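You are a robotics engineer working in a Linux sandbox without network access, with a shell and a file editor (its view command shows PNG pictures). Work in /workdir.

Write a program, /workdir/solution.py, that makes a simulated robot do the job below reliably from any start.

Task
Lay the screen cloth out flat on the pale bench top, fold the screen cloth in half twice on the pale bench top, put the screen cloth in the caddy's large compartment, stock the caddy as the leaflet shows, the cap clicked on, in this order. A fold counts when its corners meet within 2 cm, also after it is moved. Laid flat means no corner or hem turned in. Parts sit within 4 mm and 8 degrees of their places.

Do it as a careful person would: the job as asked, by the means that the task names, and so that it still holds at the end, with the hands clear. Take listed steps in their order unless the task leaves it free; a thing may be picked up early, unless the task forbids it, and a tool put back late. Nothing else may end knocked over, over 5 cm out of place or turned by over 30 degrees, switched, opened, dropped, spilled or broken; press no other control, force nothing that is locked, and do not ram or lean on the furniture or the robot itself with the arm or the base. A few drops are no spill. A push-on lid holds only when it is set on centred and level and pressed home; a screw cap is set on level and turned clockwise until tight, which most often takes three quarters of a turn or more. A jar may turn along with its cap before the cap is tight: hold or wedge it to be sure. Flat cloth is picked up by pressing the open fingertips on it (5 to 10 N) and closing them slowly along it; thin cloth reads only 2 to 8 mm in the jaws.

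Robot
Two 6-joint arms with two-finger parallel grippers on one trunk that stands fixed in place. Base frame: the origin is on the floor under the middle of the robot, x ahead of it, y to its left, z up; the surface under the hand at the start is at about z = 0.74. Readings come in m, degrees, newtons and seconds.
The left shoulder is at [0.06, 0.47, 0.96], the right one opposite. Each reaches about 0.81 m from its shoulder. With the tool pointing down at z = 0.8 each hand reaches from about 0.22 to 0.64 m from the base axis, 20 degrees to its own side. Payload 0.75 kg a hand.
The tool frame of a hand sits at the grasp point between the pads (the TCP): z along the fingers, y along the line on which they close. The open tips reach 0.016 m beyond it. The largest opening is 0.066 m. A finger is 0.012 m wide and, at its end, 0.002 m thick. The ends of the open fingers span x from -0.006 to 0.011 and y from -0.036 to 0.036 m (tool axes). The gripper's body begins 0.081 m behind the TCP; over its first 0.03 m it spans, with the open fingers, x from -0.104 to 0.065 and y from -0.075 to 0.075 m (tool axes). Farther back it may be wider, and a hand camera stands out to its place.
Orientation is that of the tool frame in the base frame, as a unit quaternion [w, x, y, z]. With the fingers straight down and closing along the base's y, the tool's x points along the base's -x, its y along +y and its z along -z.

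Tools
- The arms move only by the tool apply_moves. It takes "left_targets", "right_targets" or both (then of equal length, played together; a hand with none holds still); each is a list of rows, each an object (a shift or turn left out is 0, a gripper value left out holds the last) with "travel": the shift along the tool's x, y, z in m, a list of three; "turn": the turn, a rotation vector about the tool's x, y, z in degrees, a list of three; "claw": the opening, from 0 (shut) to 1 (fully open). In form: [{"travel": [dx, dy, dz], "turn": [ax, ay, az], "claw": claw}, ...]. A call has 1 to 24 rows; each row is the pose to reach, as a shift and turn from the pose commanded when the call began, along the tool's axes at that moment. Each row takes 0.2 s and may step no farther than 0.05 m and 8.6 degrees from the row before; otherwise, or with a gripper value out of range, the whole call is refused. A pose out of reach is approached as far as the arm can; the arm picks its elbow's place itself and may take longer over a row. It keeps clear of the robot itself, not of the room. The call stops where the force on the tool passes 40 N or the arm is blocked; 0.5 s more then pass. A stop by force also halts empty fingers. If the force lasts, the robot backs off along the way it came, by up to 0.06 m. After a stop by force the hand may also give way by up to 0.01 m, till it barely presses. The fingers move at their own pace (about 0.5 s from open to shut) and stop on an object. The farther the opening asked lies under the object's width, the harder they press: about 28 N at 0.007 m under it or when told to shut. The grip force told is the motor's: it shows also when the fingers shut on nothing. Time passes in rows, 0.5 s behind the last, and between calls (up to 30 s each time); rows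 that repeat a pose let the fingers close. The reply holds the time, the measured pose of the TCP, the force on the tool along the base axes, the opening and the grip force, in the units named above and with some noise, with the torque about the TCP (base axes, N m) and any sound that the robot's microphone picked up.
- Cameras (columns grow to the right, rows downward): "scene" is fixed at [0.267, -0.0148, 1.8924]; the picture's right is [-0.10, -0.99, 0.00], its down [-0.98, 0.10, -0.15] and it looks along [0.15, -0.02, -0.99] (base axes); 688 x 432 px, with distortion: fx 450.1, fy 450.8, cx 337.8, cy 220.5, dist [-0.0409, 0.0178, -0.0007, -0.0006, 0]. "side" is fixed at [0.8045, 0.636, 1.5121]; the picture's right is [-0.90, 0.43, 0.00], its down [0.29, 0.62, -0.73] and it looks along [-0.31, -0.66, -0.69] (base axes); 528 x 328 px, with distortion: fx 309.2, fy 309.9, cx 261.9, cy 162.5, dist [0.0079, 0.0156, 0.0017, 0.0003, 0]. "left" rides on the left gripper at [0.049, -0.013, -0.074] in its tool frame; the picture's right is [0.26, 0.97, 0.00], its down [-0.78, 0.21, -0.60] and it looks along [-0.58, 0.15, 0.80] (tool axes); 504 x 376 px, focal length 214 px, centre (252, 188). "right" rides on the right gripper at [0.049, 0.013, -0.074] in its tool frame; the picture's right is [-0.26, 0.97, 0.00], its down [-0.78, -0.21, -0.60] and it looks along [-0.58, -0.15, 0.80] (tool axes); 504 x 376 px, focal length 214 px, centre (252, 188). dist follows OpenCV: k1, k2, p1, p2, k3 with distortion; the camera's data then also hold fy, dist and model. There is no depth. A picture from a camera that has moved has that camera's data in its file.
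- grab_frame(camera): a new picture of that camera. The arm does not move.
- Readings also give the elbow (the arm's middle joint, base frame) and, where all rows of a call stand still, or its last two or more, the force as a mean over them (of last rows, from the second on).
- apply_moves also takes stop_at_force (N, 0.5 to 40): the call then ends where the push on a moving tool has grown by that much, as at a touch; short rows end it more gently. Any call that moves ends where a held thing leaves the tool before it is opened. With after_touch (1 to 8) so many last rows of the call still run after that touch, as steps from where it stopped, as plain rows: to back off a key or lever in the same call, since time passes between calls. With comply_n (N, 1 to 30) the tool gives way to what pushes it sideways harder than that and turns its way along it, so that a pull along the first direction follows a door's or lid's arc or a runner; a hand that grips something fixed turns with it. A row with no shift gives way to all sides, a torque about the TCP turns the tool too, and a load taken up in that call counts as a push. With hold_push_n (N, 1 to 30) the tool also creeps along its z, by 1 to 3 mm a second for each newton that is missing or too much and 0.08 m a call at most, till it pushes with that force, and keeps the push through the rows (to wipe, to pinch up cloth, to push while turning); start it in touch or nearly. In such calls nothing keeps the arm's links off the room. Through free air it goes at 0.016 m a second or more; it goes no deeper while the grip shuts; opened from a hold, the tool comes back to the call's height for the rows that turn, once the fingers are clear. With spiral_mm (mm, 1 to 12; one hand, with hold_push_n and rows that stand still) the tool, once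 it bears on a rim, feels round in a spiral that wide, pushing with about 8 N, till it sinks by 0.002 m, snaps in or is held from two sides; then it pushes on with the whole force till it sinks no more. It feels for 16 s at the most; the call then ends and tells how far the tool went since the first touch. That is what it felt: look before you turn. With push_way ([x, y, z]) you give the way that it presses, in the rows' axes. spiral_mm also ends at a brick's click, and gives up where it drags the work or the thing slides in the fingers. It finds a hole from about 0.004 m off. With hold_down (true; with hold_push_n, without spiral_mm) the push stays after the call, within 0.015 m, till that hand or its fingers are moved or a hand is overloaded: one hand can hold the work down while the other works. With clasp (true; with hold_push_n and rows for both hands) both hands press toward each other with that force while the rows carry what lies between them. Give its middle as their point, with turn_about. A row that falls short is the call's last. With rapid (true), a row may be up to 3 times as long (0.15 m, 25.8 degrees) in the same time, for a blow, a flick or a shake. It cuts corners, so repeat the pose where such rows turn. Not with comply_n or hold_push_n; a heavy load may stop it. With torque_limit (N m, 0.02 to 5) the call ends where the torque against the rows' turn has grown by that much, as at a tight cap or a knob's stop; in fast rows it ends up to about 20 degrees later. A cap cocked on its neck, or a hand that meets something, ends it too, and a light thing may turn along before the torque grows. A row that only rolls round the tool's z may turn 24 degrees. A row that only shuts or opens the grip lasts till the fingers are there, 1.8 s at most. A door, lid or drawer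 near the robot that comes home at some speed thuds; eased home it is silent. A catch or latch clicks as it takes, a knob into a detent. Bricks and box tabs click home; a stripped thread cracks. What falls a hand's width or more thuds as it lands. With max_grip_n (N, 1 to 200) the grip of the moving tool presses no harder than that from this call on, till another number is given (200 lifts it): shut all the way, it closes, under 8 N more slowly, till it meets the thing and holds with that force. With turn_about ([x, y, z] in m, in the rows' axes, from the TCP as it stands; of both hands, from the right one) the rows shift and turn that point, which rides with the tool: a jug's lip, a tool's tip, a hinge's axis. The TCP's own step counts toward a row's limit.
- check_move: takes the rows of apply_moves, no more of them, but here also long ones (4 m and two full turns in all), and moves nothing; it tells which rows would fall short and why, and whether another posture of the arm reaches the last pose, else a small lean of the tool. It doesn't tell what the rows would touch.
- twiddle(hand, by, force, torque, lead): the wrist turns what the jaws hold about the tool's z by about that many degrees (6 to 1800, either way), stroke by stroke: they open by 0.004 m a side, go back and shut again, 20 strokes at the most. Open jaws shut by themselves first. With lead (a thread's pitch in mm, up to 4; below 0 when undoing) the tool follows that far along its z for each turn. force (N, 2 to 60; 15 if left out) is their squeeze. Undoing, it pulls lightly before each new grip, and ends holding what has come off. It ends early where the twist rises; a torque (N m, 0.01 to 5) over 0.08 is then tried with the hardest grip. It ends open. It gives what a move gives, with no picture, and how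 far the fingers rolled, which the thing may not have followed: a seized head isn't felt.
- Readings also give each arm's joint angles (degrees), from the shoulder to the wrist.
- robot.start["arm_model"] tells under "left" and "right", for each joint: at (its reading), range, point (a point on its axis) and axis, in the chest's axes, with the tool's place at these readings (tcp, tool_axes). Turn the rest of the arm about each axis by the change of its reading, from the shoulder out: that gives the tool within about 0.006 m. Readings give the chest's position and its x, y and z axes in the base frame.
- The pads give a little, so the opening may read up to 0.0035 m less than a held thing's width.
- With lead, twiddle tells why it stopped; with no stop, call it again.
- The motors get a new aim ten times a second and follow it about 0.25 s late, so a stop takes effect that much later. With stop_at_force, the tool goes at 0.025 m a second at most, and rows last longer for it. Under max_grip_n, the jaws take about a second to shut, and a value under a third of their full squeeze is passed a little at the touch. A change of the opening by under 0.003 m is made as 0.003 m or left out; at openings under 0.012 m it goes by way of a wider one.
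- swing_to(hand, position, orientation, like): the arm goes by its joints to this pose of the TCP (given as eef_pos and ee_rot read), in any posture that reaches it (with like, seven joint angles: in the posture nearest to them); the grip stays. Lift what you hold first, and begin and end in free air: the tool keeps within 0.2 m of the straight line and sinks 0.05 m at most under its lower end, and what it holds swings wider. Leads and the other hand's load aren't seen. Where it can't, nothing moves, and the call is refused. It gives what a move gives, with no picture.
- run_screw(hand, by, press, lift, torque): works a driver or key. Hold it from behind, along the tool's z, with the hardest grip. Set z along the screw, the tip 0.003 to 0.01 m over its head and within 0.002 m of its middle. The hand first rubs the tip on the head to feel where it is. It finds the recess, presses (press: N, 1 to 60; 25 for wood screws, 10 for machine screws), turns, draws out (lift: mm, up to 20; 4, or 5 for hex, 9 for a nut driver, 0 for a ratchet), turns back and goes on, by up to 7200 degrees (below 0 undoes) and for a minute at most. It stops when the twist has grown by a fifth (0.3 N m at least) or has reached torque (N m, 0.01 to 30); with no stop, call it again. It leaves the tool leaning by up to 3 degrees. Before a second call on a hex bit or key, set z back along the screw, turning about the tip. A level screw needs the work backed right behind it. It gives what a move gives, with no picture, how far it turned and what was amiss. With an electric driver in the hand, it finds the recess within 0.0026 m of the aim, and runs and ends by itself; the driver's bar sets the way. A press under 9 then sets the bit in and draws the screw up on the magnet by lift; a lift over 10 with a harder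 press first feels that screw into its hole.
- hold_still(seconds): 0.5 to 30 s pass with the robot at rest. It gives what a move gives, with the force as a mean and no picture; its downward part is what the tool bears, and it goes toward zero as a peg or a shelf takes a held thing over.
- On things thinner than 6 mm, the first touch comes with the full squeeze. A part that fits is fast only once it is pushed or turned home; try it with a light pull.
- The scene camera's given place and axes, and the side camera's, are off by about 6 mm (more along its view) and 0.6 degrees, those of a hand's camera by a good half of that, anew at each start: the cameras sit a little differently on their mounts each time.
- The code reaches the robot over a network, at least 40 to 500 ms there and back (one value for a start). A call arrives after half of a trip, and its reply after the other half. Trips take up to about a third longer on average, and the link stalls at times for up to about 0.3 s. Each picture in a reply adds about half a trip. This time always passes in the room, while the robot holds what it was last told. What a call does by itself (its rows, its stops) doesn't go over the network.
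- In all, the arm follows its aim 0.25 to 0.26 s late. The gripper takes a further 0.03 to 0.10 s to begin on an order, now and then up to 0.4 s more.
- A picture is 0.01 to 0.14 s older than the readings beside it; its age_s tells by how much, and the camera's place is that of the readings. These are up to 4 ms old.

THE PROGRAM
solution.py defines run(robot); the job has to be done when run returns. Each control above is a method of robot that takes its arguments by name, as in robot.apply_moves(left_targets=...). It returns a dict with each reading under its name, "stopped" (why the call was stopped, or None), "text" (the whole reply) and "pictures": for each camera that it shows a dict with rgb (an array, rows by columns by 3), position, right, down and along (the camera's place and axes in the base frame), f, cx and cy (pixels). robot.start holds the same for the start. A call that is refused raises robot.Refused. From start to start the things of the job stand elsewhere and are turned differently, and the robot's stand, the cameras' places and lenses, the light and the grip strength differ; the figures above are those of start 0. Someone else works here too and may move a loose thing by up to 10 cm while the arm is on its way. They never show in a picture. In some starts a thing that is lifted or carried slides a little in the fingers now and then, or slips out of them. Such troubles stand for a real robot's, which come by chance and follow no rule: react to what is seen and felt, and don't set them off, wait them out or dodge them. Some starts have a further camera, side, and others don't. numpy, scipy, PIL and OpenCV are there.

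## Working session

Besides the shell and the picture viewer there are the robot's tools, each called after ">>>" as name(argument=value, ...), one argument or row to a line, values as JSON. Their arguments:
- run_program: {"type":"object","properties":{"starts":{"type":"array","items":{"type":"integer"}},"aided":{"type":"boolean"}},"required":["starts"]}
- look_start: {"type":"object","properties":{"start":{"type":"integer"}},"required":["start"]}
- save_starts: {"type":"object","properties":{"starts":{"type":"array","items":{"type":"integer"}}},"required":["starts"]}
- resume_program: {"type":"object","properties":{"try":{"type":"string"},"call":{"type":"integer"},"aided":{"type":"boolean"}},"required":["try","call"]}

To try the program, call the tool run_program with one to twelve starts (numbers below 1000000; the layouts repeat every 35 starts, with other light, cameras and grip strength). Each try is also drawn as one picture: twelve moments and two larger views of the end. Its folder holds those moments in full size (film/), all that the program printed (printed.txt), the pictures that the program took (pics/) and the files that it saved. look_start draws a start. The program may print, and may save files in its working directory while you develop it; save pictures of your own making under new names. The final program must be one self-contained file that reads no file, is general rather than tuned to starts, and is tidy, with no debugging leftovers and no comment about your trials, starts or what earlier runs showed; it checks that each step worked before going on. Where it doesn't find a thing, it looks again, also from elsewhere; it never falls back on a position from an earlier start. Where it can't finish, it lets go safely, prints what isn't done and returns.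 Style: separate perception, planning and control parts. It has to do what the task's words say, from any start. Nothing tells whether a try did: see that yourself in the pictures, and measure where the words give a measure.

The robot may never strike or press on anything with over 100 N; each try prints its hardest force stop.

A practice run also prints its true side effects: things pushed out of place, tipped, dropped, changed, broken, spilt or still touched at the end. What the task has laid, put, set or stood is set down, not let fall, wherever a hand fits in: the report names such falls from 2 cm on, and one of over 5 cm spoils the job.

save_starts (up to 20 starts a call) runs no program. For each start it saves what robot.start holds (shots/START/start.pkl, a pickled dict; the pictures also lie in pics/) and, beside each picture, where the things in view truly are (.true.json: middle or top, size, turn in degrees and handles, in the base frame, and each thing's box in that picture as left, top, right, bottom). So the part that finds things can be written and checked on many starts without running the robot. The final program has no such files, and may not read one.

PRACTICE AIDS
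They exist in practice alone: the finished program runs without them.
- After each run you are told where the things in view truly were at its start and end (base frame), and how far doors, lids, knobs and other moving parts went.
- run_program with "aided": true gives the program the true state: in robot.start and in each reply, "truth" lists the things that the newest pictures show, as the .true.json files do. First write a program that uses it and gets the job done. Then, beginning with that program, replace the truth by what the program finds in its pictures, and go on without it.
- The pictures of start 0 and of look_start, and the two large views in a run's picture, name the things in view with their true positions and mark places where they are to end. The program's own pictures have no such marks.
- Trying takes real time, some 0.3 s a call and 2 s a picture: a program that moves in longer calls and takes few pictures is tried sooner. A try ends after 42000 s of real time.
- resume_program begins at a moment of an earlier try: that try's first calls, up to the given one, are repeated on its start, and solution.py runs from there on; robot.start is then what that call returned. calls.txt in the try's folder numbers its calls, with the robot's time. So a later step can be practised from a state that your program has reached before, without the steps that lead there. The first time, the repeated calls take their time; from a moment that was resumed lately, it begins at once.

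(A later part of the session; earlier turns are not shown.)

View /workdir/view/a.png

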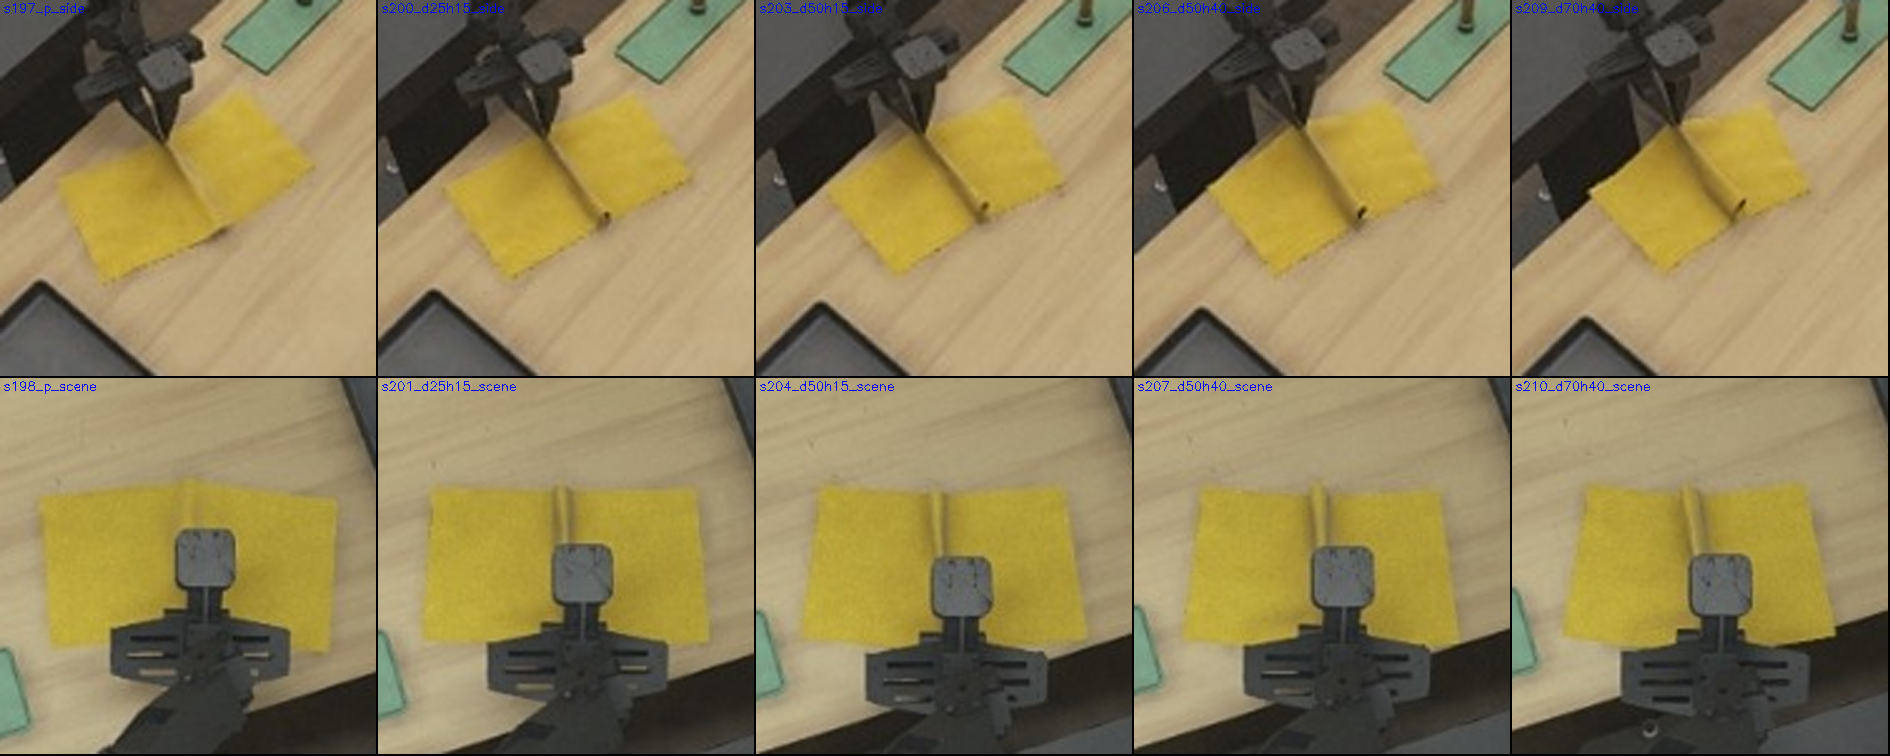

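```bash
cd /workdir/dev; cp -r ../src ../src_ctx16; cat > e1.py <<'EOF'
from ed import *
cut('src/34_plan_folds.py','def spine_grips','def slanted','''def spine_grips(errors, bench, fold, inward):
    """The ways to take the line of the second fold, best first: the left hand's pinch by the first fold, where it
    leans away to make room, and both hands' grips on the ridge that it has drawn."""
    yaw, solids = heading(inward), bench.solids()
    angles = itertools.product(range(27, 46, 3), range(-12, 21, 4))
    for left, right in sorted(angles, key=lambda pair: np.abs(pair) @ [1, 0.7]):
        first = Pinch(fold + 0.015 * inward, yaw, left, 0.046)
        drawn = first.place - RIDGE_DRAW * inward
        grips = {"left": replace(first, place=drawn), "right": Pinch(drawn + RIDGE_SPAN * inward, yaw, right, 0.04)}
        if (first.possible(errors["left"], solids) and all(grip.possible(errors[side], solids) for side, grip in grips.items())
                and paths_apart({"left": [holding := grips["left"].above(RIDGE_LIFT)],
                                 "right": [grips["right"].above(height) for height in (0, 0.03, 0.07, 0.11)]}) > 0.012
                and transit({"left": holding, "right": stowed("right")}, {"right": grips["right"].hovering(errors["right"])}, 0.25)):
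            yield first, grips


def plan_second_fold(errors, bench):
    """The left hand's pinch, both hands' grips on the ridge, paths that lay the cloth down with its spine
    towards the caddy, and their heading."""
    near = bench.corner[0] + 0.18, max(bench.caddy.middle[1] + 0.29, -0.08)
    trail = Trail(drawing_out(SPINE_HANG), sheet_shape(0.125, 0.135), ways_about(-100, range(-131, -90, 8)), near)
    for first, grips in itertools.islice(spine_grips(errors, bench, *bench.cloth.side_facing(bench.fold_faces)), 0, 12, 3):
        if lay := plan_hang_and_lay(errors, bench, grips, RIDGE_LIFT, trail, [grip.tilt for grip in grips.values()]):
            log('F2 plan', mm(first.place), round(first.yaw), [g.tilt for g in grips.values()], [mm(p[-1].tip[:2]) for p in lay[0].values()], lay[1])  #D
            return first, grips, *lay
    return None


''')
rep('34_plan_folds.py','RIDGE_LIFT = 0.02\n','RIDGE_LIFT, RIDGE_DRAW = 0.015, 0.04          # how high and how far the doubled cloth is drawn, so that it rises in a ridge\nRIDGE_SPAN = 0.115                            # between the hands on that ridge\n')
rep('34_plan_folds.py','0.129, 0.122 ','0.129, 0.126 ')
EOF
python3 e1.py; python3 build.py dbg.py; cat dry.py | head -60; cat a23.py
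```

```text
# kinematic stand-in for catching bugs: imports /workdir/solution.py
import sys,os,importlib.util,numpy as np
os.makedirs('/tmp/dry',exist_ok=True); os.chdir('/tmp/dry'); open('log.txt','w').close()
sp=importlib.util.spec_from_file_location('S','/workdir/solution.py'); S=importlib.util.module_from_spec(sp); sys.modules['S']=S; sp.loader.exec_module(S)
class Fake:
    class Refused(Exception): pass
    def __init__(s):
        s.p={k:S.stowed(k) for k in S.SIDES}; s.w={k:0.066 for k in S.SIDES}; s.t=0; s.C=[[0.28,0.03,0.741],[0.574,0.03,0.741],[0.574,-0.264,0.741],[0.28,-0.264,0.741]]; s.start=s.r()
    def r(s):
        d=dict(t=s.t,stopped=None,text='',truth=[dict(name='screen cloth',own_corners=s.C,top_z=0.75,lies_open=1)])
        for k in S.SIDES:
            p=S.forward(k,S.RIG[0].arms[k].aim) if S.RIG[0] and S.RIG[0].robot._r is s else s.p[k]
            d.update({k+'_eef_pos':p.place.tolist(),k+'_ee_rot':S.quaternion(p.axes),k+'_gripper_width':max(s.w[k],0.0032),k+'_contact_force':[0,0,0]})
        return d
    def apply_moves(s,**kw):
        for k in S.SIDES:
            rows=kw.get(k+'_targets')
            if rows:
                assert len(rows)<=24; n=len(rows)
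                for r in rows: s.w[k]=r.get('claw',s.w[k]/0.066)*0.066
        s.t+=0.2*n+0.9; return s.r()
    def swing_to(s,**kw): s.t+=1.5; return s.r()
    def hold_still(s,seconds): s.t+=seconds; return s.r()
    def grab_frame(s,camera):
        p=S.stowed('left'); a=p.axes@S.CAMERA_AXES['left']
        return {**s.r(),'pictures':{camera:dict(rgb=np.zeros((376,504,3),np.uint8),position=p.place,right=a[:,0],down=a[:,1],along=a[:,2],f=214,cx=252,cy=188)}}
def bench_at(dx=0,dy=0):
    b=S.Bench.__new__(S.Bench); b.corner=np.array([0.25+dx,0.48+dy]); b.tray=S.replace(S.TRAY,middle=np.array([0.33+dx,0.18+dy])); b.caddy=S.replace(S.CADDY,middle=np.array([0.5+dx,-0.435+dy])); b.cloth=None
    b.loose={S.BRUSH:S.resting(S.BRUSH,b.tray.middle,0.744)}; b.seated=[]; b.berth=0.045; b.failed={p:[] for p in S.PARTS}; b.fold_faces=None; return b
def rect(m,way,l,w): return S.Outline(np.array(m)+np.array([[l/2,w/2],[-l/2,w/2],[-l/2,-w/2],[l/2,-w/2]])@S.rot_z(way)[:2,:2].T)
_cf=S.Arm.command_for
def cf(a,pose):
    r=S.reach_left(a.errors,pose)
    if not r>=0: S.log('OUT OF REACH',a.side,S.mm(pose.tip),r)
    return _cf(a,pose)
S.Arm.command_for=cf
def make():
    S.RIG[0]=None; rig=S.begin(Fake()); rig.scene_pose=S.stowed('left')
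    for a in rig.arms.values(): a.in_step=True
    return rig
from fake import *
import lib,time,glob,pickle,re,sys
lib.log=lambda *a:None; lib.mm=lambda a:np.round(1000*np.asarray(a,float)).astype(int).tolist()
def loadc(f):
    d=pickle.load(open(f,'rb')); b=fake_bench(0,0); b.corner=d['corner']; b.tray=replace(TRAY,middle=d['tray'][0],yaw=d['tray'][1]); b.caddy=replace(CADDY,middle=d['caddy'][0],yaw=d['caddy'][1])
    b.loose={BRUSH:resting(BRUSH,b.tray.middle,BENCH_Z+LINING)}; b.cloth=Outline(d['outline'])
    v=d['view']; V=View.__new__(View); V.rgb=v['rgb']; V.pose=Pose(v['place'],v['axes']); V.focal=v['focal']; V.centre=v['centre']; V.distortion=v['dist']; V.cache={}; V.hidden=v['hidden']; V.joints=None
    return b,V,d
def files(run): return sorted(glob.glob('/workdir/runs/%s_start*/c*.pkl'%run),key=lambda f:(int(re.search(r'start(\d+)',f)[1]),int(re.search(r'/c(\d+)',f)[1])))
if __name__=='__main__':
  for f in files('041')[::2]:
    b,V,d=loadc(f); t=time.time(); g=plan_deep_hold(ERR,b,d['held'].reshape(-1,2),0); H=whole_hems(b.cloth,d['held'].reshape(-1,2))
    if b.cloth.share<0.68 and not g: continue
    out='%s:%s %.2f hems %s'%(re.search(r'start(\d+)',f)[1],f.split('_')[-1][:-4],b.cloth.share,[round(float(c),1) for c,_ in H[:4]])
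    if g:
        paths,key=raising_bar(ERR,b,g); start,tw=bar_between(g); ways=TOWARDS if (b.cloth.middle-start[:2])@direction(start[3]+90)>0 else AWAY
        key[4]=0.265; P=plan_bar_lay(ERR,b,key,tw,0.22,ways,sheet_shape(0.265,0.22,0.115),[(0,0.067),(0,0.058),(-0.035,0.008),(-0.035,0.002)])
        out+=' %s %s'%('near' if ways is TOWARDS else 'far',P and (P[1],[(lib.mm(P[0][s][-1].tip[:2]),round(float(P[0][s][-1].axes[2,1]),2)) for s in SIDES]))
    t1=time.time()-t; t=time.time(); F=b.cloth.frame()
    if b.cloth.share>0.68: out+=' pulls %s'%[bool(plan_pull(ERR,b,c)) for c in (F[::2],F[1::2])]
    print(out,'%.1f %.1f'%(t1,time.time()-t))
  b,V,d=loadc(glob.glob('/workdir/runs/041_start1/c*_f2.pkl')[0]); c=d['truth']['swab tube']['centre']; p=V.project(np.array([c[0],c[1],0.83])).round().astype(int)
  T=tints(V)[p[1]-7:p[1]+8:2,p[0]-7:p[0]+8:2]; np.set_printoptions(precision=2,suppress=True,linewidth=200); print(V.rgb[p[1],p[0]]); print(T[3:5,2:6].reshape(-1,3).T); print(TUBE)
```

```bash
cd /workdir/dev; cat > e1.py <<'EOF'
from ed import *
cut('src/51_cloth_skills.py','def take_ridge','def scoop','''def take_ridge(rig, side, grip):
    """Close the fingers on the ridge that the other hand has drawn."""
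    rig.travel({side: grip.hovering(rig.errors[side])}, openings={side: grip.opening})
    rig.move(side, grip.above(0.05))
    film(rig, "ridge", [side, "side"])  #D
    rig.move(side, grip.above(0.01), speed=0.08)
    close_slowly(rig, {side: grip})
    check_hold(rig, SIDES)


''')
rep('51_cloth_skills.py','''    return rig.play({side: [rig.arms[side].goal] * 5 for side in sides}, hold_push_n=force)''',
'''    down = unit(np.mean([-UP @ rig.arms[side].goal.axes for side in sides], axis=0))
    return rig.play({side: [rig.arms[side].goal] * 5 for side in sides}, hold_push_n=force, push_way=down.tolist())''')
cut('src/64_fold_jobs.py','def fold_again','    follow(rig, paths)\n    slip_out(rig, SIDES)\n    bench.fold_faces = direction(way)\n    look','''def fold_again(rig, bench):
    first, grips, paths, way = needed(plan_second_fold(rig.errors, bench))
    pinch(rig, {"left": first}, 5.0, RIDGE_LIFT)
    rig.move("left", grips["left"].above(RIDGE_LIFT), speed=0.06)
    take_ridge(rig, "right", grips["right"])
    film(rig, "both", ["side"])  #D
''')
EOF
python3 e1.py; cat > t17.py <<'EOF'
FILM+=['ridge','both']
def clog(tag):
    if ORD[0] is not None and tag[0]!='f': tr(tag)
_follow=follow
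def follow(rig,paths,**o):
    if len(paths)==2:
        k=int(np.argmax([p.tip[2] for p in paths['left']]))+1
        _follow(rig,{s:p[:k] for s,p in paths.items()}); see(rig,'hang',('side',)); paths={s:p[k:] for s,p in paths.items()}
    _follow(rig,paths,**o)
def mid_hook(bench): layers(bench,ORD[0])
def run(robot):
    rig=begin(robot,ST)
    try:
        bench=Bench(rig.look('scene',2)); bench.fold_faces=rig.extra['faces']; setup(bench); tr('start')
        fold_again(rig,bench); look_at_cloth(rig,bench); layers(bench,ORD[0]); log(lies_folded(bench.cloth,2))
        put_in_caddy(rig,bench); look_at_cloth(rig,bench); layers(bench,ORD[0]); log(lies_in_caddy(bench))
    except Exception: log(traceback.format_exc())
    log('real',time.time()-T0)
EOF
python3 build.py dbg.py x3.py t17.py var.py
```

```text
(no output)
```

>>> resume_program(
  try="067_start52",
  call=187,
  aided=true,
)

```text
start 52: the program ran to its end; ended at 444 s after 2 calls; force stops 0; side effects: none; picture: runs/076_start52/film.png
truly, at the start (base frame, m): screen cloth middle [0.498, 0.191, 0.757], its own corners [[0.613, 0.16, 0.756], [0.559, 0.209, 0.741], [0.435, 0.287, 0.746], [0.409, 0.077, 0.749]], 30% lying open; pale bench top top [0.645, -0.09, 0.74], turned 90.0 degrees; caddy's large compartment top [0.464, -0.385, 0.744], turned -90.0 degrees; screen cleaner middle [0.488, 0.049, 0.799], turned 48.0 degrees; dusting brush middle [0.33, 0.235, 0.8], turned -90.0 degrees; swab tube middle [0.362, 0.051, 0.785], turned 152.0 degrees; air bulb middle [0.431, 0.303, 0.801], turned -142.0 degrees; pump cap middle [0.274, 0.293, 0.755], turned -122.0 degrees; supplies tray middle [0.33, 0.23, 0.749], turned -90.0 degrees
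truly, at the end (base frame, m): screen cloth middle [0.4, -0.082, 0.742], its own corners [[0.509, 0.039, 0.748], [0.509, 0.038, 0.745], [0.42, -0.245, 0.741], [0.421, -0.244, 0.744]], 51% lying open; pale bench top top [0.645, -0.09, 0.74], turned 90.0 degrees; caddy's large compartment top [0.464, -0.385, 0.744], turned -90.0 degrees; screen cleaner middle [0.549, 0.464, 0.799], turned 93.0 degrees; dusting brush middle [0.33, 0.235, 0.8], turned -90.0 degrees; swab tube middle [0.488, 0.365, 0.785], turned -162.0 degrees; air bulb middle [0.427, 0.465, 0.801], turned -112.0 degrees; pump cap middle [0.274, 0.293, 0.755], turned -122.0 degrees; supplies tray middle [0.33, 0.23, 0.749], turned -90.0 degrees
```

```bash
cd /workdir/dev; sh r.sh 220; rm -f ../view/a.png; python3 zc.py 4 '076*/s*e.jpg' '076*/s*t.jpg' '076*/s*top.jpg'
```

```text
[189 t443] TR start u [ 147  148 -148 -149] v [146 145 143 143] z [4 1 5 8] max 298 xy 298 top 0.75 w [0.0316, 0.032]
[189 t443] Traceback (most recent call last):
  File "solution.py", line 3424, in run
    fold_again(rig,bench); look_at_cloth(rig,bench); layers(bench,ORD[0]); log(lies_folded(bench.cloth,2))
    ~~~~~~~~~~^^^^^^^^^^^
  File "solution.py", line 3195, in fold_again
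                               ~~~~~~^^^^^^^^^^^^^^^^^^^^^^^^^^^^^^^^^^^^^
  File "solution.py", line 3012, in needed
    raise Mishap("the hands have no way to do that with the cloth")
<run_path>.Mishap: the hands have no way to do that with the cloth

[189 t443] real 5.282528877258301
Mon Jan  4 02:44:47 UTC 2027Traceback (most recent call last):
  File "/workdir/dev/zc.py", line 15, in <module>
    W=max(r.shape[1] for r in rows)
ValueError: max() iterable argument is empty
```

View /workdir/view/a.png

```text
The path /workdir/view/a.png does not exist. Please provide a valid path.
```

```bash
cd /workdir/dev; cat > d11.py <<'EOF'
from dry import *
import time
rig=make(); E=rig.errors; b=bench_at(0,0.05)
fold=np.array([0.327,-0.059]); inw=S.direction(-17)
for tilt in (15,21,27,33):
  for d in (0,0.02,0.04):
    p=S.Pinch(fold+(0.015-d)*inw,-17,tilt,0.046)
    print(tilt,d,[round(S.reach_left(E['left'],p.above(h)),1) for h in (-0.004,0.035)],p.hovering(E['left']) is not None,[round(S.clearance(S.hand_balls(p.above(h),0.05),b.solids()),3) for h in (0,0.03,0.07)],E['left'].motor_angles(p.above(0)).round())
for span in (0.105,0.115):
  for l in (21,24,27,30,33,36):
    L=S.Pinch(fold-0.025*inw,-17,l,0.046)
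    print(span,l,[(r,round(1000*S.paths_apart({'left':[L.above(0.015)],'right':[S.Pinch(L.place+span*inw,-17,r,0.04).above(h) for h in (0.01,0.03,0.07,0.11)]})),S.Pinch(L.place+span*inw,-17,r,0.04).possible(E['right'],b.solids())*1) for r in (-16,-12,-8,-4,0,4)])
EOF
python3 d11.py
```

```text
15 0 [7.7, 11.5] True [0.063, 0.074, 0.1] [ 66.  59.  52. -13.  59.  55.]
15 0.02 [10.9, 14.8] True [0.045, 0.058, 0.085] [ 67.  56.  59. -14.  56.  57.]
15 0.04 [13.6, 17.6] True [0.027, 0.044, 0.069] [ 69.  53.  64. -15.  54.  60.]
21 0 [10.4, 14.5] True [0.053, 0.064, 0.089] [ 68.  57.  59. -21.  52.  62.]
21 0.02 [13.1, 17.2] True [0.034, 0.047, 0.075] [ 69.  54.  65. -22.  50.  65.]
21 0.04 [15.4, 19.7] True [0.017, 0.033, 0.058] [ 71.  52.  70. -23.  48.  68.]
27 0 [12.2, 16.5] True [0.043, 0.053, 0.078] [ 69.  55.  65. -29.  47.  70.]
27 0.02 [14.5, 18.9] True [0.025, 0.037, 0.065] [ 71.  52.  70. -31.  46.  74.]
27 0.04 [16.6, 21.0] True [0.006, 0.022, 0.048] [ 73.  50.  74. -32.  44.  77.]
33 0 [13.3, 17.7] True [0.036, 0.043, 0.067] [ 71.  54.  69. -40.  43.  80.]
33 0.02 [15.3, 19.9] True [0.017, 0.027, 0.054] [ 73.  52.  74. -42.  43.  84.]
33 0.04 [17.1, 21.8] True [-0.003, 0.012, 0.038] [ 75.  50.  78. -43.  42.  88.]
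0.105 21 [(-16, -1, 1), (-12, -9, 1), (-8, -17, 1), (-4, -24, 1), (0, -32, 1), (4, -39, 1)]
0.105 24 [(-16, 6, 1), (-12, -2, 1), (-8, -9, 1), (-4, -17, 1), (0, -24, 1), (4, -31, 1)]
0.105 27 [(-16, 14, 1), (-12, 6, 1), (-8, -2, 1), (-4, -9, 1), (0, -16, 1), (4, -23, 1)]
0.105 30 [(-16, 22, 1), (-12, 14, 1), (-8, 6, 1), (-4, -1, 1), (0, -8, 1), (4, -15, 1)]
0.105 33 [(-16, 30, 1), (-12, 22, 1), (-8, 15, 1), (-4, 7, 1), (0, 0, 1), (4, -7, 1)]
0.105 36 [(-16, 38, 1), (-12, 30, 1), (-8, 23, 1), (-4, 16, 1), (0, 9, 1), (4, 1, 1)]
0.115 21 [(-16, 8, 1), (-12, 1, 1), (-8, -7, 1), (-4, -15, 1), (0, -22, 1), (4, -29, 1)]
0.115 24 [(-16, 16, 1), (-12, 8, 1), (-8, 1, 1), (-4, -7, 1), (0, -14, 1), (4, -21, 1)]
0.115 27 [(-16, 24, 1), (-12, 16, 1), (-8, 8, 1), (-4, 1, 1), (0, -6, 1), (4, -13, 1)]
0.115 30 [(-16, 32, 1), (-12, 24, 1), (-8, 16, 1), (-4, 9, 1), (0, 2, 1), (4, -5, 1)]
0.115 33 [(-16, 40, 1), (-12, 32, 1), (-8, 25, 1), (-4, 17, 1), (0, 10, 1), (4, 3, 1)]
0.115 36 [(-16, 48, 1), (-12, 40, 1), (-8, 33, 1), (-4, 26, 1), (0, 19, 1), (4, 11, 1)]
```

```bash
cd /workdir/dev; cat > d11.py <<'EOF'
from dry import *
import time
rig=make(); E=rig.errors; b=bench_at(0,0.05)
fold=np.array([0.347,-0.059]); inw=S.direction(-17)
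for tilt in (0,-5,-10,-15,-21,-27):
  for d in (0,0.04):
    p=S.Pinch(fold+(0.015-d)*inw,-197,tilt,0.046)
    print(tilt,d,[round(S.reach_left(E['left'],p.above(h)),1) for h in (-0.004,0.035)],p.hovering(E['left']) is not None,[round(S.clearance(S.hand_balls(p.above(h),0.05),b.solids()),3) for h in (0,0.03,0.07)],E['left'].motor_angles(p.above(0)).round())
for span in (0.115,):
  for l in (0,-5,-10,-15,-20):
    L=S.Pinch(fold-0.025*inw,-197,l,0.046)
    print(span,l,[(r,round(1000*S.paths_apart({'left':[L.above(0.015)],'right':[S.Pinch(L.place+span*inw,-17,r,0.04).above(h) for h in (0.01,0.03,0.07,0.11)]})),S.Pinch(L.place+span*inw,-17,r,0.04).possible(E['right'],b.solids())*1) for r in (-16,-12,-8,-4,0,4,8)])
EOF
python3 d11.py; cat d10.py; grep -n "def hand_axes" -A8 ../src/10_geometry.py; grep -n "^TIP\|^HAND\|^MIRROR" ../src/10_geometry.py
```

```text
0 0 [-11.9, -8.5] True [0.072, 0.092, 0.117] [  61.   79.   12.   -0.   89. -136.]
0 0.04 [4.0, 7.6] True [0.045, 0.062, 0.09] [  63.   63.   44.   -0.   73. -134.]
-5 0 [-2.2, 1.2] True [0.059, 0.079, 0.104] [  62.   69.   31.   -4.   76. -134.]
-5 0.04 [7.7, 11.4] True [0.032, 0.049, 0.077] [  65.   59.   51.   -4.   66. -131.]
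-10 0 [3.0, 6.7] True [0.046, 0.066, 0.091] [  63.   64.   42.   -8.   67. -131.]
-10 0.04 [10.6, 14.4] True [0.019, 0.036, 0.064] [  66.   57.   58.   -9.   59. -127.]
-15 0 [6.5, 10.3] True [0.034, 0.053, 0.078] [  65.   61.   50.  -13.   60. -127.]
-15 0.04 [12.7, 16.8] True [0.006, 0.024, 0.051] [  68.   54.   63.  -14.   54. -122.]
-21 0 [9.3, 13.4] True [0.02, 0.037, 0.063] [  66.   58.   57.  -20.   52. -120.]
-21 0.04 [14.6, 18.9] True [-0.009, 0.01, 0.035] [  70.   52.   68.  -22.   48. -114.]
-27 0 [11.2, 15.4] True [0.007, 0.022, 0.049] [  68.   56.   63.  -29.   47. -112.]
-27 0.04 [15.8, 20.2] True [-0.024, -0.003, 0.02] [  71.   51.   73.  -32.   44. -105.]
0.115 0 [(-16, 12, 1), (-12, 4, 1), (-8, -3, 1), (-4, -10, 1), (0, -17, 1), (4, -25, 1), (8, -31, 1)]
0.115 -5 [(-16, 20, 1), (-12, 13, 1), (-8, 6, 1), (-4, -1, 1), (0, -9, 1), (4, -16, 1), (8, -22, 1)]
0.115 -10 [(-16, 30, 1), (-12, 22, 1), (-8, 15, 1), (-4, 8, 1), (0, 1, 1), (4, -6, 1), (8, -13, 1)]
0.115 -15 [(-16, 39, 1), (-12, 32, 1), (-8, 25, 1), (-4, 17, 1), (0, 10, 1), (4, 3, 1), (8, -4, 1)]
0.115 -20 [(-16, 49, 1), (-12, 41, 1), (-8, 34, 1), (-4, 27, 1), (0, 19, 1), (4, 12, 1), (8, 5, 1)]
from dry import *
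import traceback,time
for dx,dy in ((0,0),(0.05,0.1),(-0.05,-0.05),(0.05,-0.05),(0,0.1)):
    rig=make(); b=bench_at(dx,dy); b.cloth=rect((0.43+dx,-0.12+dy),0,0.294,0.294); st=[-2]; last=[None]
    def rel(f):
        def g(rig,s): last[0]=np.mean([rig.arms[k].pose.tip[:2] for k in ([s] if isinstance(s,str) else s)],0); return f(rig,s)
        return g
    if not hasattr(S,'_r'): S._r=(S.release,S.slip_out)
    S.release,S.slip_out=map(rel,S._r)
    def look(rig,b):
        rig.stow(*S.SIDES); st[0]+=1
        if st[0]>0: b.cloth=rect(last[0]-0.055*b.fold_faces,S.heading(b.fold_faces),0.145,0.294 if st[0]==1 else 0.147)
    S.look_at_cloth=look; t=time.time(); S.log('=====',dx,dy)
    try: S.put_cloth_away(rig,b,[])
    except Exception: S.log(traceback.format_exc())
    S.log('cpu',time.time()-t)
print(''.join(l[:200] for l in open('log.txt') if not any(k in l for k in (' TR ','pinched','hold','site','CHECK','LAYERS','ridge','WOULD'))))
71:def hand_axes(yaw, lean=0.0):
72-    """Tool axes with the fingers down, leaning towards the heading yaw, and closing across it."""
73-    return rot_z(yaw) @ rot_y(-lean) @ FINGERS_DOWN
74-
75-
76-@dataclass
77-class Pose:
78-    place: np.ndarray
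79-    axes: np.ndarray
8:MIRROR = {"left": -1.0, "right": 1.0}
13:TIP = np.array([0.0035, 0.0, 0.0155])          # midway between the fingertips, in tool axes
```

```bash
cd /workdir/dev; grep "F2 plan" ../runs/06[67]*/log.txt | cut -c9-170; cat > d12.py <<'EOF'
import pickle,glob,numpy as np,re,json
for s in range(35):
    f=glob.glob('/workdir/shots/%d/pics/*scene.true.json'%s)+glob.glob('/workdir/shots/%d/*scene.true.json'%s)
    if not f: continue
    T=json.load(open(f[0])); T=T if isinstance(T,list) else T.get('things',T)
    g=lambda n:[np.round(np.array(t.get('centre',t.get('top')))[:2]*1000).astype(int).tolist() for t in T if t['name']==n]
    print(s,g('pale bench top'),g('supplies tray'),g("caddy's large compartment"),end=' | ' if s%2==0 else '\n')
EOF
python3 d12.py
```

```text
066_start23/log.txt:[490 t1081] F2 plan [305.3, -69.8] -18 [27, -8] [[298.9, -75.4], [413.1, -93.6]] -99
066_start25/log.txt:[285 t590] F2 plan [324.2, -59.7] -17 [30, 0] [[315.2, -77.4], [429.8, -95.6]] -99
066_start26/log.txt:[483 t1083] F2 plan [330.1, -15.5] -18 [27, -8] [[344.9, -71.5], [458.1, -89.5]] -99
066_start27/log.txt:[298 t585] F2 plan [342.7, -82.5] -18 [30, 0] [[362.2, -67.4], [473.8, -101.6]] -107
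066_start28/log.txt:[323 t702] F2 plan [333.1, -62.7] -18 [27, -8] [[347.0, -69.1], [460.0, -86.9]] -99
066_start31/log.txt:[448 t945] F2 plan [327.9, -87.7] -18 [30, 0] [[345.6, -71.4], [457.4, -105.6]] -107
066_start31/log.txt:[620 t1310] F2 plan [332.6, -89.1] -18 [33, 0] [[346.9, -79.9], [456.1, -97.1]] -99
066_start32/log.txt:[354 t732] F2 plan [365.0, -26.3] -17 [36, 4] [[381.8, -68.9], [496.2, -87.1]] -99
066_start34/log.txt:[515 t993] F2 plan [307.6, -62.8] -17 [27, -8] [[311.3, -79.5], [424.7, -97.5]] -99
066_start34/log.txt:[533 t1027] F2 plan [297.2, -53.1] -22 [27, -8] [[311.8, -79.6], [424.2, -97.4]] -99
066_start6/log.txt:[469 t1172] F2 plan [330.0, -22.5] -18 [30, 0] [[347.8, -73.5], [459.2, -107.5]] -107
067_start38/log.txt:[407 t964] F2 plan [328.2, -70.7] -18 [30, 0] [[331.2, -87.9], [446.8, -106.1]] -99
067_start38/log.txt:[1024 t2420] F2 plan [329.7, -69.6] -17 [27, -8] [[345.3, -75.6], [457.7, -93.4]] -99
067_start39/log.txt:[362 t810] F2 plan [313.5, -55.7] -17 [27, -8] [[307.1, -90.0], [420.9, -108.0]] -99
067_start39/log.txt:[894 t2048] F2 plan [314.6, -55.3] -18 [30, 0] [[306.4, -89.9], [421.6, -108.1]] -99
067_start42/log.txt:[334 t779] F2 plan [311.6, -62.3] -18 [30, 0] [[314.6, -79.4], [429.4, -97.6]] -99
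067_start42/log.txt:[596 t1392] F2 plan [311.6, -61.2] -18 [27, -8] [[314.7, -79.4], [429.3, -97.6]] -99
067_start42/log.txt:[979 t2297] F2 plan [315.9, -60.9] -19 [30, -4] [[316.0, -79.6], [428.0, -97.4]] -99
067_start48/log.txt:[263 t548] F2 plan [360.3, -76.5] -28 [30, 0] [[379.5, -76.0], [490.5, -110.0]] -107
067_start48/log.txt:[657 t1429] F2 plan [361.9, -75.2] -27 [27, -8] [[379.8, -76.1], [490.2, -109.9]] -107
067_start49/log.txt:[263 t592] F2 plan [345.7, -64.0] -27 [30, -4] [[360.2, -76.1], [467.8, -108.9]] -107
067_start49/log.txt:[603 t1414] F2 plan [344.1, -63.4] -27 [27, -8] [[359.2, -75.7], [468.8, -109.3]] -107
067_start52/log.txt:[187 t443] F2 plan [327.2, -59.0] -17 [27, -8] [[344.7, -77.5], [458.3, -95.5]] -99
067_start52/log.txt:[416 t1018] F2 plan [328.3, -57.0] -17 [30, 0] [[345.9, -69.5], [457.1, -103.5]] -107
067_start54/log.txt:[429 t1030] F2 plan [361.2, -79.3] -28 [27, -8] [[390.0, -67.7], [500.0, -101.3]] -107
067_start54/log.txt:[649 t1526] F2 plan [358.4, -78.4] -27 [30, 0] [[389.1, -67.4], [500.9, -101.6]] -107
067_start57/log.txt:[600 t1335] F2 plan [329.5, -67.6] -18 [30, 0] [[322.6, -77.4], [434.4, -111.6]] -107
067_start57/log.txt:[912 t2003] F2 plan [325.9, -68.5] -16 [27, -8] [[334.0, -85.5], [448.0, -103.5]] -99
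0 [[645, -140]] [[330, 180]] [[464, -435]] | 1 [[695, -90]] [[380, 230]] [[514, -385]]
2 [[645, -140]] [[325, 196]] [[464, -435]] | 3 [[645, -90]] [[330, 230]] [[464, -385]]
4 [[595, -140]] [[273, 188]] [[414, -435]] | 5 [[645, -90]] [[330, 230]] [[464, -385]]
6 [[645, -40]] [[330, 280]] [[464, -335]] | 7 [[595, -90]] [[280, 230]] [[414, -385]]
8 [[595, -190]] [[280, 130]] [[414, -485]] | 9 [[645, -140]] [[317, 159]] [[464, -435]]
10 [[645, -140]] [[343, 181]] [[464, -435]] | 11 [[645, -90]] [[330, 230]] [[464, -385]]
12 [[645, -140]] [[330, 180]] [[464, -435]] | 13 [[645, -190]] [[326, 102]] [[464, -485]]
14 [[645, -140]] [[317, 160]] [[464, -435]] | 15 [[645, -140]] [[330, 180]] [[464, -435]]
16 [[645, -190]] [[306, 118]] [[464, -485]] | 17 [[645, -90]] [[330, 230]] [[464, -385]]
18 [[695, -90]] [[368, 254]] [[514, -385]] | 19 [[645, -190]] [[330, 130]] [[464, -485]]
20 [[645, -140]] [[312, 177]] [[464, -435]] | 21 [[695, -90]] [[369, 200]] [[514, -385]]
22 [[595, -190]] [[272, 118]] [[414, -485]] | 23 [[595, -90]] [[266, 245]] [[414, -385]]
24 [[645, -190]] [[335, 108]] [[464, -485]] | 25 [[645, -90]] [[329, 237]] [[464, -385]]
26 [[645, -40]] [[330, 280]] [[464, -335]] | 27 [[645, -140]] [[306, 162]] [[464, -435]]
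28 [[645, -90]] [[330, 230]] [[464, -385]] | 29 [[645, -190]] [[357, 147]] [[464, -485]]
30 [[645, -140]] [[330, 180]] [[464, -435]] | 31 [[645, -140]] [[320, 199]] [[464, -435]]
32 [[695, -40]] [[364, 292]] [[514, -335]] | 33 [[645, -140]] [[330, 180]] [[464, -435]]
34 [[595, -90]] [[275, 234]] [[414, -385]] | 
```

```bash
cd /workdir/dev; cat > d11.py <<'EOF'
from dry import *
import time,itertools
rig=make(); E=rig.errors
def best(fold,yaw,flip):
    inw=S.direction(yaw); need=17 if flip else 38
    for l in sorted(range(5,46,5),key=lambda l:abs(l-need/2)):
        r=min(l-need,8)
        mk=lambda p:S.Pinch(p,yaw-180*flip,-l if flip else l,0.046)
        A=mk(fold+0.015*inw); L=mk(fold-0.02*inw); R=S.Pinch(L.place+0.115*inw,yaw,r,0.04)
        if A.possible(E['left'],S.TRUNK) and L.possible(E['left'],S.TRUNK) and R.possible(E['right'],S.TRUNK) and S.paths_apart({'left':[L.above(0.015)],'right':[R.above(h) for h in (0.01,0.03,0.07,0.11)]})>0.012: return '%2d'%l
    return ' .'
for yaw in (-18,-27,-36,-50):
    print('yaw',yaw)
    for x in (0.40,0.38,0.36,0.34,0.32,0.30):
        print(x,'   |   '.join(' '.join(best(np.array([x,y]),yaw,f) for y in (0.02,0,-0.02,-0.04,-0.06,-0.08,-0.1,-0.12,-0.14)) for f in (0,1)))
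EOF
python3 d11.py
```

```text
yaw -18
0.4  .  .  . 40 35 30  .  .  .   |    .  .  . 20 20 30 45  .  .
0.38  .  . 40 35 25 25 40  .  .   |    .  . 20 10 15 25  .  .  .
0.36  . 40 30 25 25 25 35  .  .   |    . 20 10 10 15 20  .  .  .
0.34 40 30 25 25 25 25 30  .  .   |    . 10 10 10 10 15  .  .  .
0.32  . 25 25 25 25 25 25  .  .   |   10 10 10 10 10  .  .  .  .
0.3  .  .  .  .  .  .  .  .  .   |    .  .  .  .  .  .  .  .  .
yaw -27
0.4  .  . 40 30 25 30 35  .  .   |    .  . 20 15 20 25 35  .  .
0.38  . 40 30 25 25 25 30 45  .   |    . 20 10 10 15 20 30 40  .
0.36 40 30 25 25 25 25 30 40  .   |   20 10 10 10 10 20  .  .  .
0.34 30 25 25 25 25 25 25 35  .   |   10 10 10 10 10 15  .  .  .
0.32 25 25 25 25 25 25 25 30  .   |   10 10 10 10 10 10  .  .  .
0.3  .  .  .  .  .  .  .  .  .   |    5  5  5  5  5  .  .  .  .
yaw -36
0.4  . 40 25 25 25 25 30 40  .   |    . 15 10 10 20 25 30 40  .
0.38 40 25 25 25 25 25 30 35  .   |   15 10 10 10 15 20 25 35  .
0.36 25 25 25 25 25 25 25 35 45   |   10 10 10 10 10 15 25 30  .
0.34 25 25 25 25 25 25 25 30 40   |   10 10 10 10 10 15 20  .  .
0.32 25 25 25 25 25 25 25 25 35   |   10 10 10 10 10 10  .  .  .
0.3  .  .  .  .  .  .  .  .  .   |   10 10 10 10 10 10  .  .  .
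yaw -50
0.4 25 25 25 25 25 25 30 35 45   |    .  .  . 30 30 30 30 35 45
0.38 25 25 25 25 25 25 25 35 40   |    .  . 30 25 25 25 25 30 40
0.36 25 25 25 25 25 25 25 30 35   |   25 25 25 20 20 15 20 30 35
0.34 25 25 25 25 25 25 25 25 35   |   20 20 15 15 10 15 20 25 30
0.32 25 25 25 25 25 25 25 25 30   |   15 10 10 10 10 10 15 20  .
0.3 25 25 25 25 25 25 25 25 30   |   10 10 10 10 10 10 15  .  .
```

```bash
cd /workdir/dev; cat > e1.py <<'EOF'
from ed import *
rep('34_plan_folds.py','trail = Trail(drawing_out(FOLD_HANG), sheet_shape(HEM_GAP, 0.14, 0.025), ways_about(155, range(135, 181, 9)), (0.33, -0.08))',
 'trail = Trail(drawing_out(FOLD_HANG), DOUBLED_SHAPE, ways_about(145, range(130, 171, 8)), (0.37, -0.07))')
rep('34_plan_folds.py','SCOOP_WIDTHS =','DOUBLED_SHAPE = [(0.045, 0.12), (0.02, 0.147), (-0.135, 0.147), (-0.135, -0.147), (0.02, -0.147), (0.045, -0.12)]      # with room to draw it\nSCOOP_WIDTHS =')
rep('34_plan_folds.py','= 0.015, 0.04  ','= 0.015, 0.035 ')
rep('34_plan_folds.py','''    angles = itertools.product(range(27, 46, 3), range(-12, 21, 4))
    for left, right in sorted(angles, key=lambda pair: np.abs(pair) @ [1, 0.7]):
        first = Pinch(fold + 0.015 * inward, yaw, left, 0.046)''','''    for tilt in (28, 33, 24, 38, 43):
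        first = Pinch(fold + 0.015 * inward, yaw, tilt, 0.046)''')
rep('34_plan_folds.py','yaw, right, 0.04)}','yaw, tilt - 39, 0.04)}')
rep('34_plan_folds.py','itertools.islice(spine_grips(errors, bench, *bench.cloth.side_facing(bench.fold_faces)), 0, 12, 3)','spine_grips(errors, bench, *bench.cloth.side_facing(bench.fold_faces))')
EOF
python3 e1.py; python3 build.py dbg.py; cat > lay.py <<'EOF'
from dry import *
import json,glob
def layout(s):
    f=glob.glob('/workdir/shots/%d/pics/*scene.true.json'%s)+glob.glob('/workdir/shots/%d/*scene.true.json'%s)
    T=json.load(open(f[0])); T=T if isinstance(T,list) else T.get('things',T)
    g=lambda n:[t for t in T if t['name']==n][0]; p=lambda n:np.array(g(n).get('centre',g(n).get('top')))[:2]
    d=p('pale bench top')-[0.645,-0.14]; b=bench_at(*d); t=g('supplies tray')
    b.tray=S.replace(b.tray,middle=p('supplies tray'),yaw=t.get('turn',t.get('yaw',-90))+90); b.loose={S.BRUSH:S.resting(S.BRUSH,b.tray.middle,0.744)}; return b
EOF
cat > d13.py <<'EOF'
from lay import *
import time,sys
rig=make(); E=rig.errors; I=lambda a:np.round(1000*np.array(a)).astype(int).tolist()
for s in map(int,sys.argv[1:]):
    b=layout(s); b.cloth=rect((b.corner[0]+0.2,b.caddy.middle[1]+0.29),0,0.294,0.294); t=time.time()
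    P=S.plan_first_fold(E,b)
    if not P: print(s,'no F1'); continue
    g,paths,way=P; end=np.mean([p[-1].tip[:2] for p in paths.values()],0); b.fold_faces=S.direction(way); out=[]
    for dx,dy,da in ((0,0,0),(0.01,0.01,3),(-0.01,-0.01,-3),(0.01,-0.01,3),(-0.01,0.01,3)):
        b.cloth=rect(end-0.06*b.fold_faces+[dx,dy],way+da,0.145,0.294); Q=S.plan_second_fold(E,b)
        out.append(Q and (Q[0].tilt,Q[3]) or len(list(S.spine_grips(E,b,*b.cloth.side_facing(b.fold_faces)))))
        if Q and not dx: out.append(I(np.mean([p[-1].tip[:2] for p in Q[2].values()],0)))
    b.cloth=rect(end-0.06*b.fold_faces,way,0.145,0.294)
    print(s,I(b.corner),I(end),way,'room',I([S.room_at(b,b.cloth.points).min(),b.tray.beside(b.cloth.points+0.025*b.fold_faces).min()]),out,'%.0f s'%(time.time()-t),flush=True)
EOF
(python3 d13.py 0 1 3 4 6 7 > /tmp/a1.txt &  python3 d13.py 8 13 21 29 32 23 > /tmp/a2.txt; wait; cat /tmp/a1.txt /tmp/a2.txt)
```

```text
0 [250, 480] [382, -68] 154 room [52, 27] [0, 0, 0, 0, 0] 5 s
1 [300, 530] [408, -42] 154 room [37, 16] [0, 0, 0, 0, 0] 4 s
3 [250, 530] [357, -55] 154 room [34, 22] [0, 0, 0, 0, 0] 5 s
4 [200, 480] [345, -43] 146 room [57, 45] [0, 0, 0, 0, 0] 5 s
6 [250, 580] [357, -18] 154 room [22, 30] [0, 0, 0, 0, 0] 5 s
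7 [200, 530] [345, -42] 146 room [41, 66] [0, 0, 0, 0, 0] 5 s
8 [200, 430] [357, -68] 154 room [53, 28] [0, 0, 0, 0, 0] 5 s
13 [250, 430] [420, -55] 162 room [51, 26] [0, 0, 0, 0, 0] 2 s
21 [300, 530] [395, -80] 162 room [19, 5] [0, 0, 0, 0, 0] 4 s
29 [250, 430] [345, -143] 162 room [22, 12] [0, 0, 0, 0, 0] 1 s
32 [300, 580] [408, -18] 154 room [22, 49] [0, 0, 0, 0, 0] 2 s
23 [200, 530] [345, -42] 146 room [41, 83] [0, 0, 0, 0, 0] 5 s
```

```bash
cd /workdir/dev; cat > d11.py <<'EOF'
from dry import *
rig=make(); E=rig.errors
for fold,yaw in (((0.37,-0.06),-26),((0.335,-0.04),-34),((0.41,-0.05),-18),((0.35,-0.01),-26)):
  fold=np.array(fold); inw=S.direction(yaw)
  for l in (28,33,38):
    L=S.Pinch(fold-0.02*inw,yaw,l,0.046); R=S.Pinch(L.place+0.115*inw,yaw,l-39,0.04); H=L.above(0.015); ap=lambda P:round(1000*S.paths_apart({'left':[H],'right':P}))
    out=[]
    for d,a in ((0.05,0),(0.08,-45),(0.12,-60),(0.12,-90)):
        W=S.replace(R,place=R.place+d*S.direction(yaw+a)).hovering(E['right']); out.append((ap(S.around('right',S.stowed('right'),W)),ap(S.straight(W,R.above(0.06)))))
    print(fold,yaw,l,[ap([R.above(h)]) for h in (0,0.03,0.07,0.11,0.16)],ap(S.around('right',S.stowed('right'),R.hovering(E['right']))),out)
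EOF
python3 d11.py
```

```text
[ 0.37 -0.06] -26 28 [40, 23, 17, 30, 63] -22 [(-17, 17), (15, 17), (48, 17), (57, 17)]
[ 0.37 -0.06] -26 33 [46, 29, 21, 32, 63] -25 [(-13, 22), (21, 22), (52, 22), (60, 21)]
[ 0.37 -0.06] -26 38 [52, 35, 26, 34, 63] -17 [(-9, 26), (25, 26), (56, 26), (64, 26)]
[ 0.335 -0.04 ] -34 28 [40, 23, 17, 30, 63] -12 [(3, 17), (41, 17), (73, 17), (72, 17)]
[ 0.335 -0.04 ] -34 33 [46, 29, 21, 32, 63] -6 [(11, 22), (47, 22), (79, 22), (77, 21)]
[ 0.335 -0.04 ] -34 38 [52, 35, 26, 34, 63] 3 [(19, 26), (54, 26), (85, 26), (82, 26)]
[ 0.41 -0.05] -18 28 [40, 23, 17, 30, 63] -17 [(-14, 17), (0, 17), (29, 17), (42, 17)]
[ 0.41 -0.05] -18 33 [46, 29, 21, 32, 63] -16 [(-14, 22), (1, 22), (32, 22), (46, 21)]
[ 0.41 -0.05] -18 38 [50, 35, 26, 34, 63] -21 [(-14, 26), (6, 26), (35, 26), (48, 26)]
[ 0.35 -0.01] -26 28 [40, 23, 17, 30, 63] -17 [(-4, 17), (33, 17), (66, 17), (68, 17)]
[ 0.35 -0.01] -26 33 [46, 29, 21, 32, 63] -12 [(3, 22), (39, 22), (71, 22), (72, 21)]
[ 0.35 -0.01] -26 38 [52, 35, 26, 34, 63] -5 [(11, 26), (45, 26), (76, 26), (77, 26)]
```

```bash
cd /workdir/dev; cat > e1.py <<'EOF'
from ed import *
cut('src/34_plan_folds.py','def spine_grips','def plan_second_fold','''def beside_ridge(errors, grip):
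    """From where the right hand comes to the ridge, past the left one."""
    return replace(grip, place=grip.place + 0.12 * direction(grip.yaw - 90)).hovering(errors)


def spine_grips(errors, bench, fold, inward):
    """The ways to take the line of the second fold, best first: the left hand's pinch by the first fold,
    and both hands' grips on the ridge that it has drawn. They lean away from each other to make room."""
    yaw, solids = heading(inward), bench.solids()
    for tilt in (30, 35, 25, 40, 45):
        first = Pinch(fold + 0.015 * inward, yaw, tilt, 0.046)
        drawn = first.place - RIDGE_DRAW * inward
        grips = {"left": replace(first, place=drawn), "right": Pinch(drawn + RIDGE_SPAN * inward, yaw, tilt - 37, 0.04)}
        if (first.possible(errors["left"], solids) and all(grip.possible(errors[side], solids) for side, grip in grips.items())
                and transit({"left": grips["left"].above(RIDGE_LIFT), "right": stowed("right")},
                            {"right": beside_ridge(errors["right"], grips["right"])}, 0.25)):
            yield first, grips


''')
rep('51_cloth_skills.py','''    rig.travel({side: grip.hovering(rig.errors[side])}, openings={side: grip.opening})
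    rig.move(side, grip.above(0.05))''','''    rig.travel({side: beside_ridge(rig.errors[side], grip)}, openings={side: grip.opening})
    rig.move(side, grip.above(0.06))''')
EOF
python3 e1.py; python3 build.py dbg.py; (python3 d13.py 0 1 3 4 6 7 16 24 > /tmp/a1.txt &  python3 d13.py 8 13 21 29 32 23 19 18 > /tmp/a2.txt; wait; cat /tmp/a1.txt /tmp/a2.txt);  python3 build.py dbg.py x3.py t17.py var.py
```

```text
0 [250, 480] [382, -68] 154 room [52, 27] [(30, -99), [420, -105], (30, -99), (30, -99), (30, -99), (30, -99)] 2 s
1 [300, 530] [408, -42] 154 room [37, 16] [(30, -107), [432, -68], (40, -99), (30, -107), (35, -99), (30, -107)] 2 s
3 [250, 530] [357, -55] 154 room [34, 22] [(30, -99), [407, -80], (30, -99), (30, -99), (30, -99), (30, -99)] 2 s
4 [200, 480] [345, -43] 146 room [57, 45] [(30, -99), [370, -93], (30, -99), (30, -99), (30, -99), (30, -99)] 2 s
6 [250, 580] [357, -18] 154 room [22, 30] [(30, -99), [407, -68], (30, -99), (30, -99), (30, -99), (30, -99)] 2 s
7 [200, 530] [345, -42] 146 room [41, 66] [(30, -99), [370, -93], (30, -99), (30, -99), (30, -99), (30, -99)] 2 s
16 [250, 430] [395, -55] 154 room [53, 28] [(30, -107), [420, -93], (30, -107), (30, -107), (30, -107), 0] 2 s
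24 [250, 430] [420, -55] 162 room [46, 21] [0, 0, 0, (40, -107), 0] 1 s
8 [200, 430] [357, -68] 154 room [53, 28] [(30, -107), [395, -93], (30, -107), (30, -107), (30, -107), (30, -107)] 2 s
13 [250, 430] [420, -55] 162 room [51, 26] [(40, -107), [445, -93], (45, -99), (30, -107), (40, -107), 0] 2 s
21 [300, 530] [395, -80] 162 room [19, 5] [(30, -99), [445, -93], (30, -99), (30, -99), (40, -99), (30, -99)] 2 s
29 [250, 430] [345, -143] 162 room [22, 12] [0, 0, 0, 0, 0] 1 s
32 [300, 580] [408, -18] 154 room [22, 49] [(45, -99), [445, -68], 0, (30, -99), (45, -99), (45, -99)] 2 s
23 [200, 530] [345, -42] 146 room [41, 83] [(30, -99), [370, -93], (30, -99), (30, -99), (30, -99), (30, -99)] 2 s
19 [250, 430] [395, -68] 154 room [42, 17] [(30, -107), [432, -93], (30, -107), (30, -107), (30, -107), (30, -107)] 2 s
18 [300, 530] [408, -42] 154 room [37, 38] [(30, -99), [408, -93], (40, -99), (30, -99), (35, -99), (30, -99)] 2 s
```

>>> resume_program(
  try="067_start52",
  call=187,
  aided=true,
)

```text
start 52: the program ran to its end; ended at 565 s after 49 calls; force stops 0; side effects: none; picture: runs/077_start52/film.png
truly, at the start (base frame, m): screen cloth middle [0.498, 0.191, 0.757], its own corners [[0.613, 0.16, 0.756], [0.559, 0.209, 0.741], [0.435, 0.287, 0.746], [0.409, 0.077, 0.749]], 30% lying open; pale bench top top [0.645, -0.09, 0.74], turned 90.0 degrees; caddy's large compartment top [0.464, -0.385, 0.744], turned -90.0 degrees; screen cleaner middle [0.488, 0.049, 0.799], turned 48.0 degrees; dusting brush middle [0.33, 0.235, 0.8], turned -90.0 degrees; swab tube middle [0.362, 0.051, 0.785], turned 152.0 degrees; air bulb middle [0.431, 0.303, 0.801], turned -142.0 degrees; pump cap middle [0.274, 0.293, 0.755], turned -122.0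 degrees; supplies tray middle [0.33, 0.23, 0.749], turned -90.0 degrees
truly, at the end (base frame, m): screen cloth middle [0.462, -0.384, 0.748], its own corners [[0.529, -0.316, 0.755], [0.526, -0.31, 0.755], [0.527, -0.308, 0.746], [0.528, -0.309, 0.745]], 26% lying open; pale bench top top [0.645, -0.09, 0.74], turned 90.0 degrees; caddy's large compartment top [0.464, -0.385, 0.744], turned -90.0 degrees; screen cleaner middle [0.549, 0.464, 0.799], turned 93.0 degrees; dusting brush middle [0.33, 0.235, 0.8], turned -90.0 degrees; swab tube middle [0.488, 0.365, 0.785], turned -162.0 degrees; air bulb middle [0.427, 0.465, 0.801], turned -112.0 degrees; pump cap middle [0.274, 0.293, 0.755], turned -122.0 degrees; supplies tray middle [0.33, 0.23, 0.749], turned -90.0 degrees
```

```bash
cd /workdir/dev; sh r.sh 220; rm -f ../view/a.png; python3 zc.py 4 '077*/s*.jpg'
```

```text
[189 t443] TR start u [ 147  148 -148 -149] v [146 145 143 143] z [4 1 5 8] max 298 xy 298 top 0.75 w [0.0316, 0.032]
[194 t461] pinched {'left': ([341.5, -63.7], -18, 30, 0.0044, [4.3, -3.9, 1.5], 5, 0)}
[196 t464] hold [0.0044]
[202 t476] TR ridge u [ 122  123 -126 -127] v [119 120 116 116] z [3 1 6 8] max 250 xy 250 top 0.773 w [0.0044, 0.0398]
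[204 t482] hold [0.0044, 0.0048]
[205 t482] TR both u [ 120  122 -111 -113] v [119 121 124 123] z [3 1 5 8] max 235 xy 235 top 0.773 w [0.0044, 0.0048]
[207 t485] TR hang u [  6   2 -16 -21] v [126 126 120 122] z [56 51 55 56] max 26 xy 26 top 0.939 w [0.0044, 0.0048]
[215 t504] LAYERS u [141 148 149 148] v [73 67 67 68] z [ 1  4  9 12] max 14 top 0.754 share 1.01 [150.0, 152.4]
[219 t522] hold [0.0051]
[226 t535] LAYERS u [144 151 150 147] v [72 68 67 69] z [ 1  4 10 12] max 12 top 0.754 share 1.02 [149.5, 154.4]
[226 t535] True
[229 t550] hold [0.0061]
[236 t564] LAYERS u [148 149 147 141] v [75 74 73 75] z [ 5  6 15 15] max 12 top 0.759 share 1.00 [149.6, 150.5]
[236 t564] True
[236 t564] real 174.60790586471558
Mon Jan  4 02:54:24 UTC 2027
```

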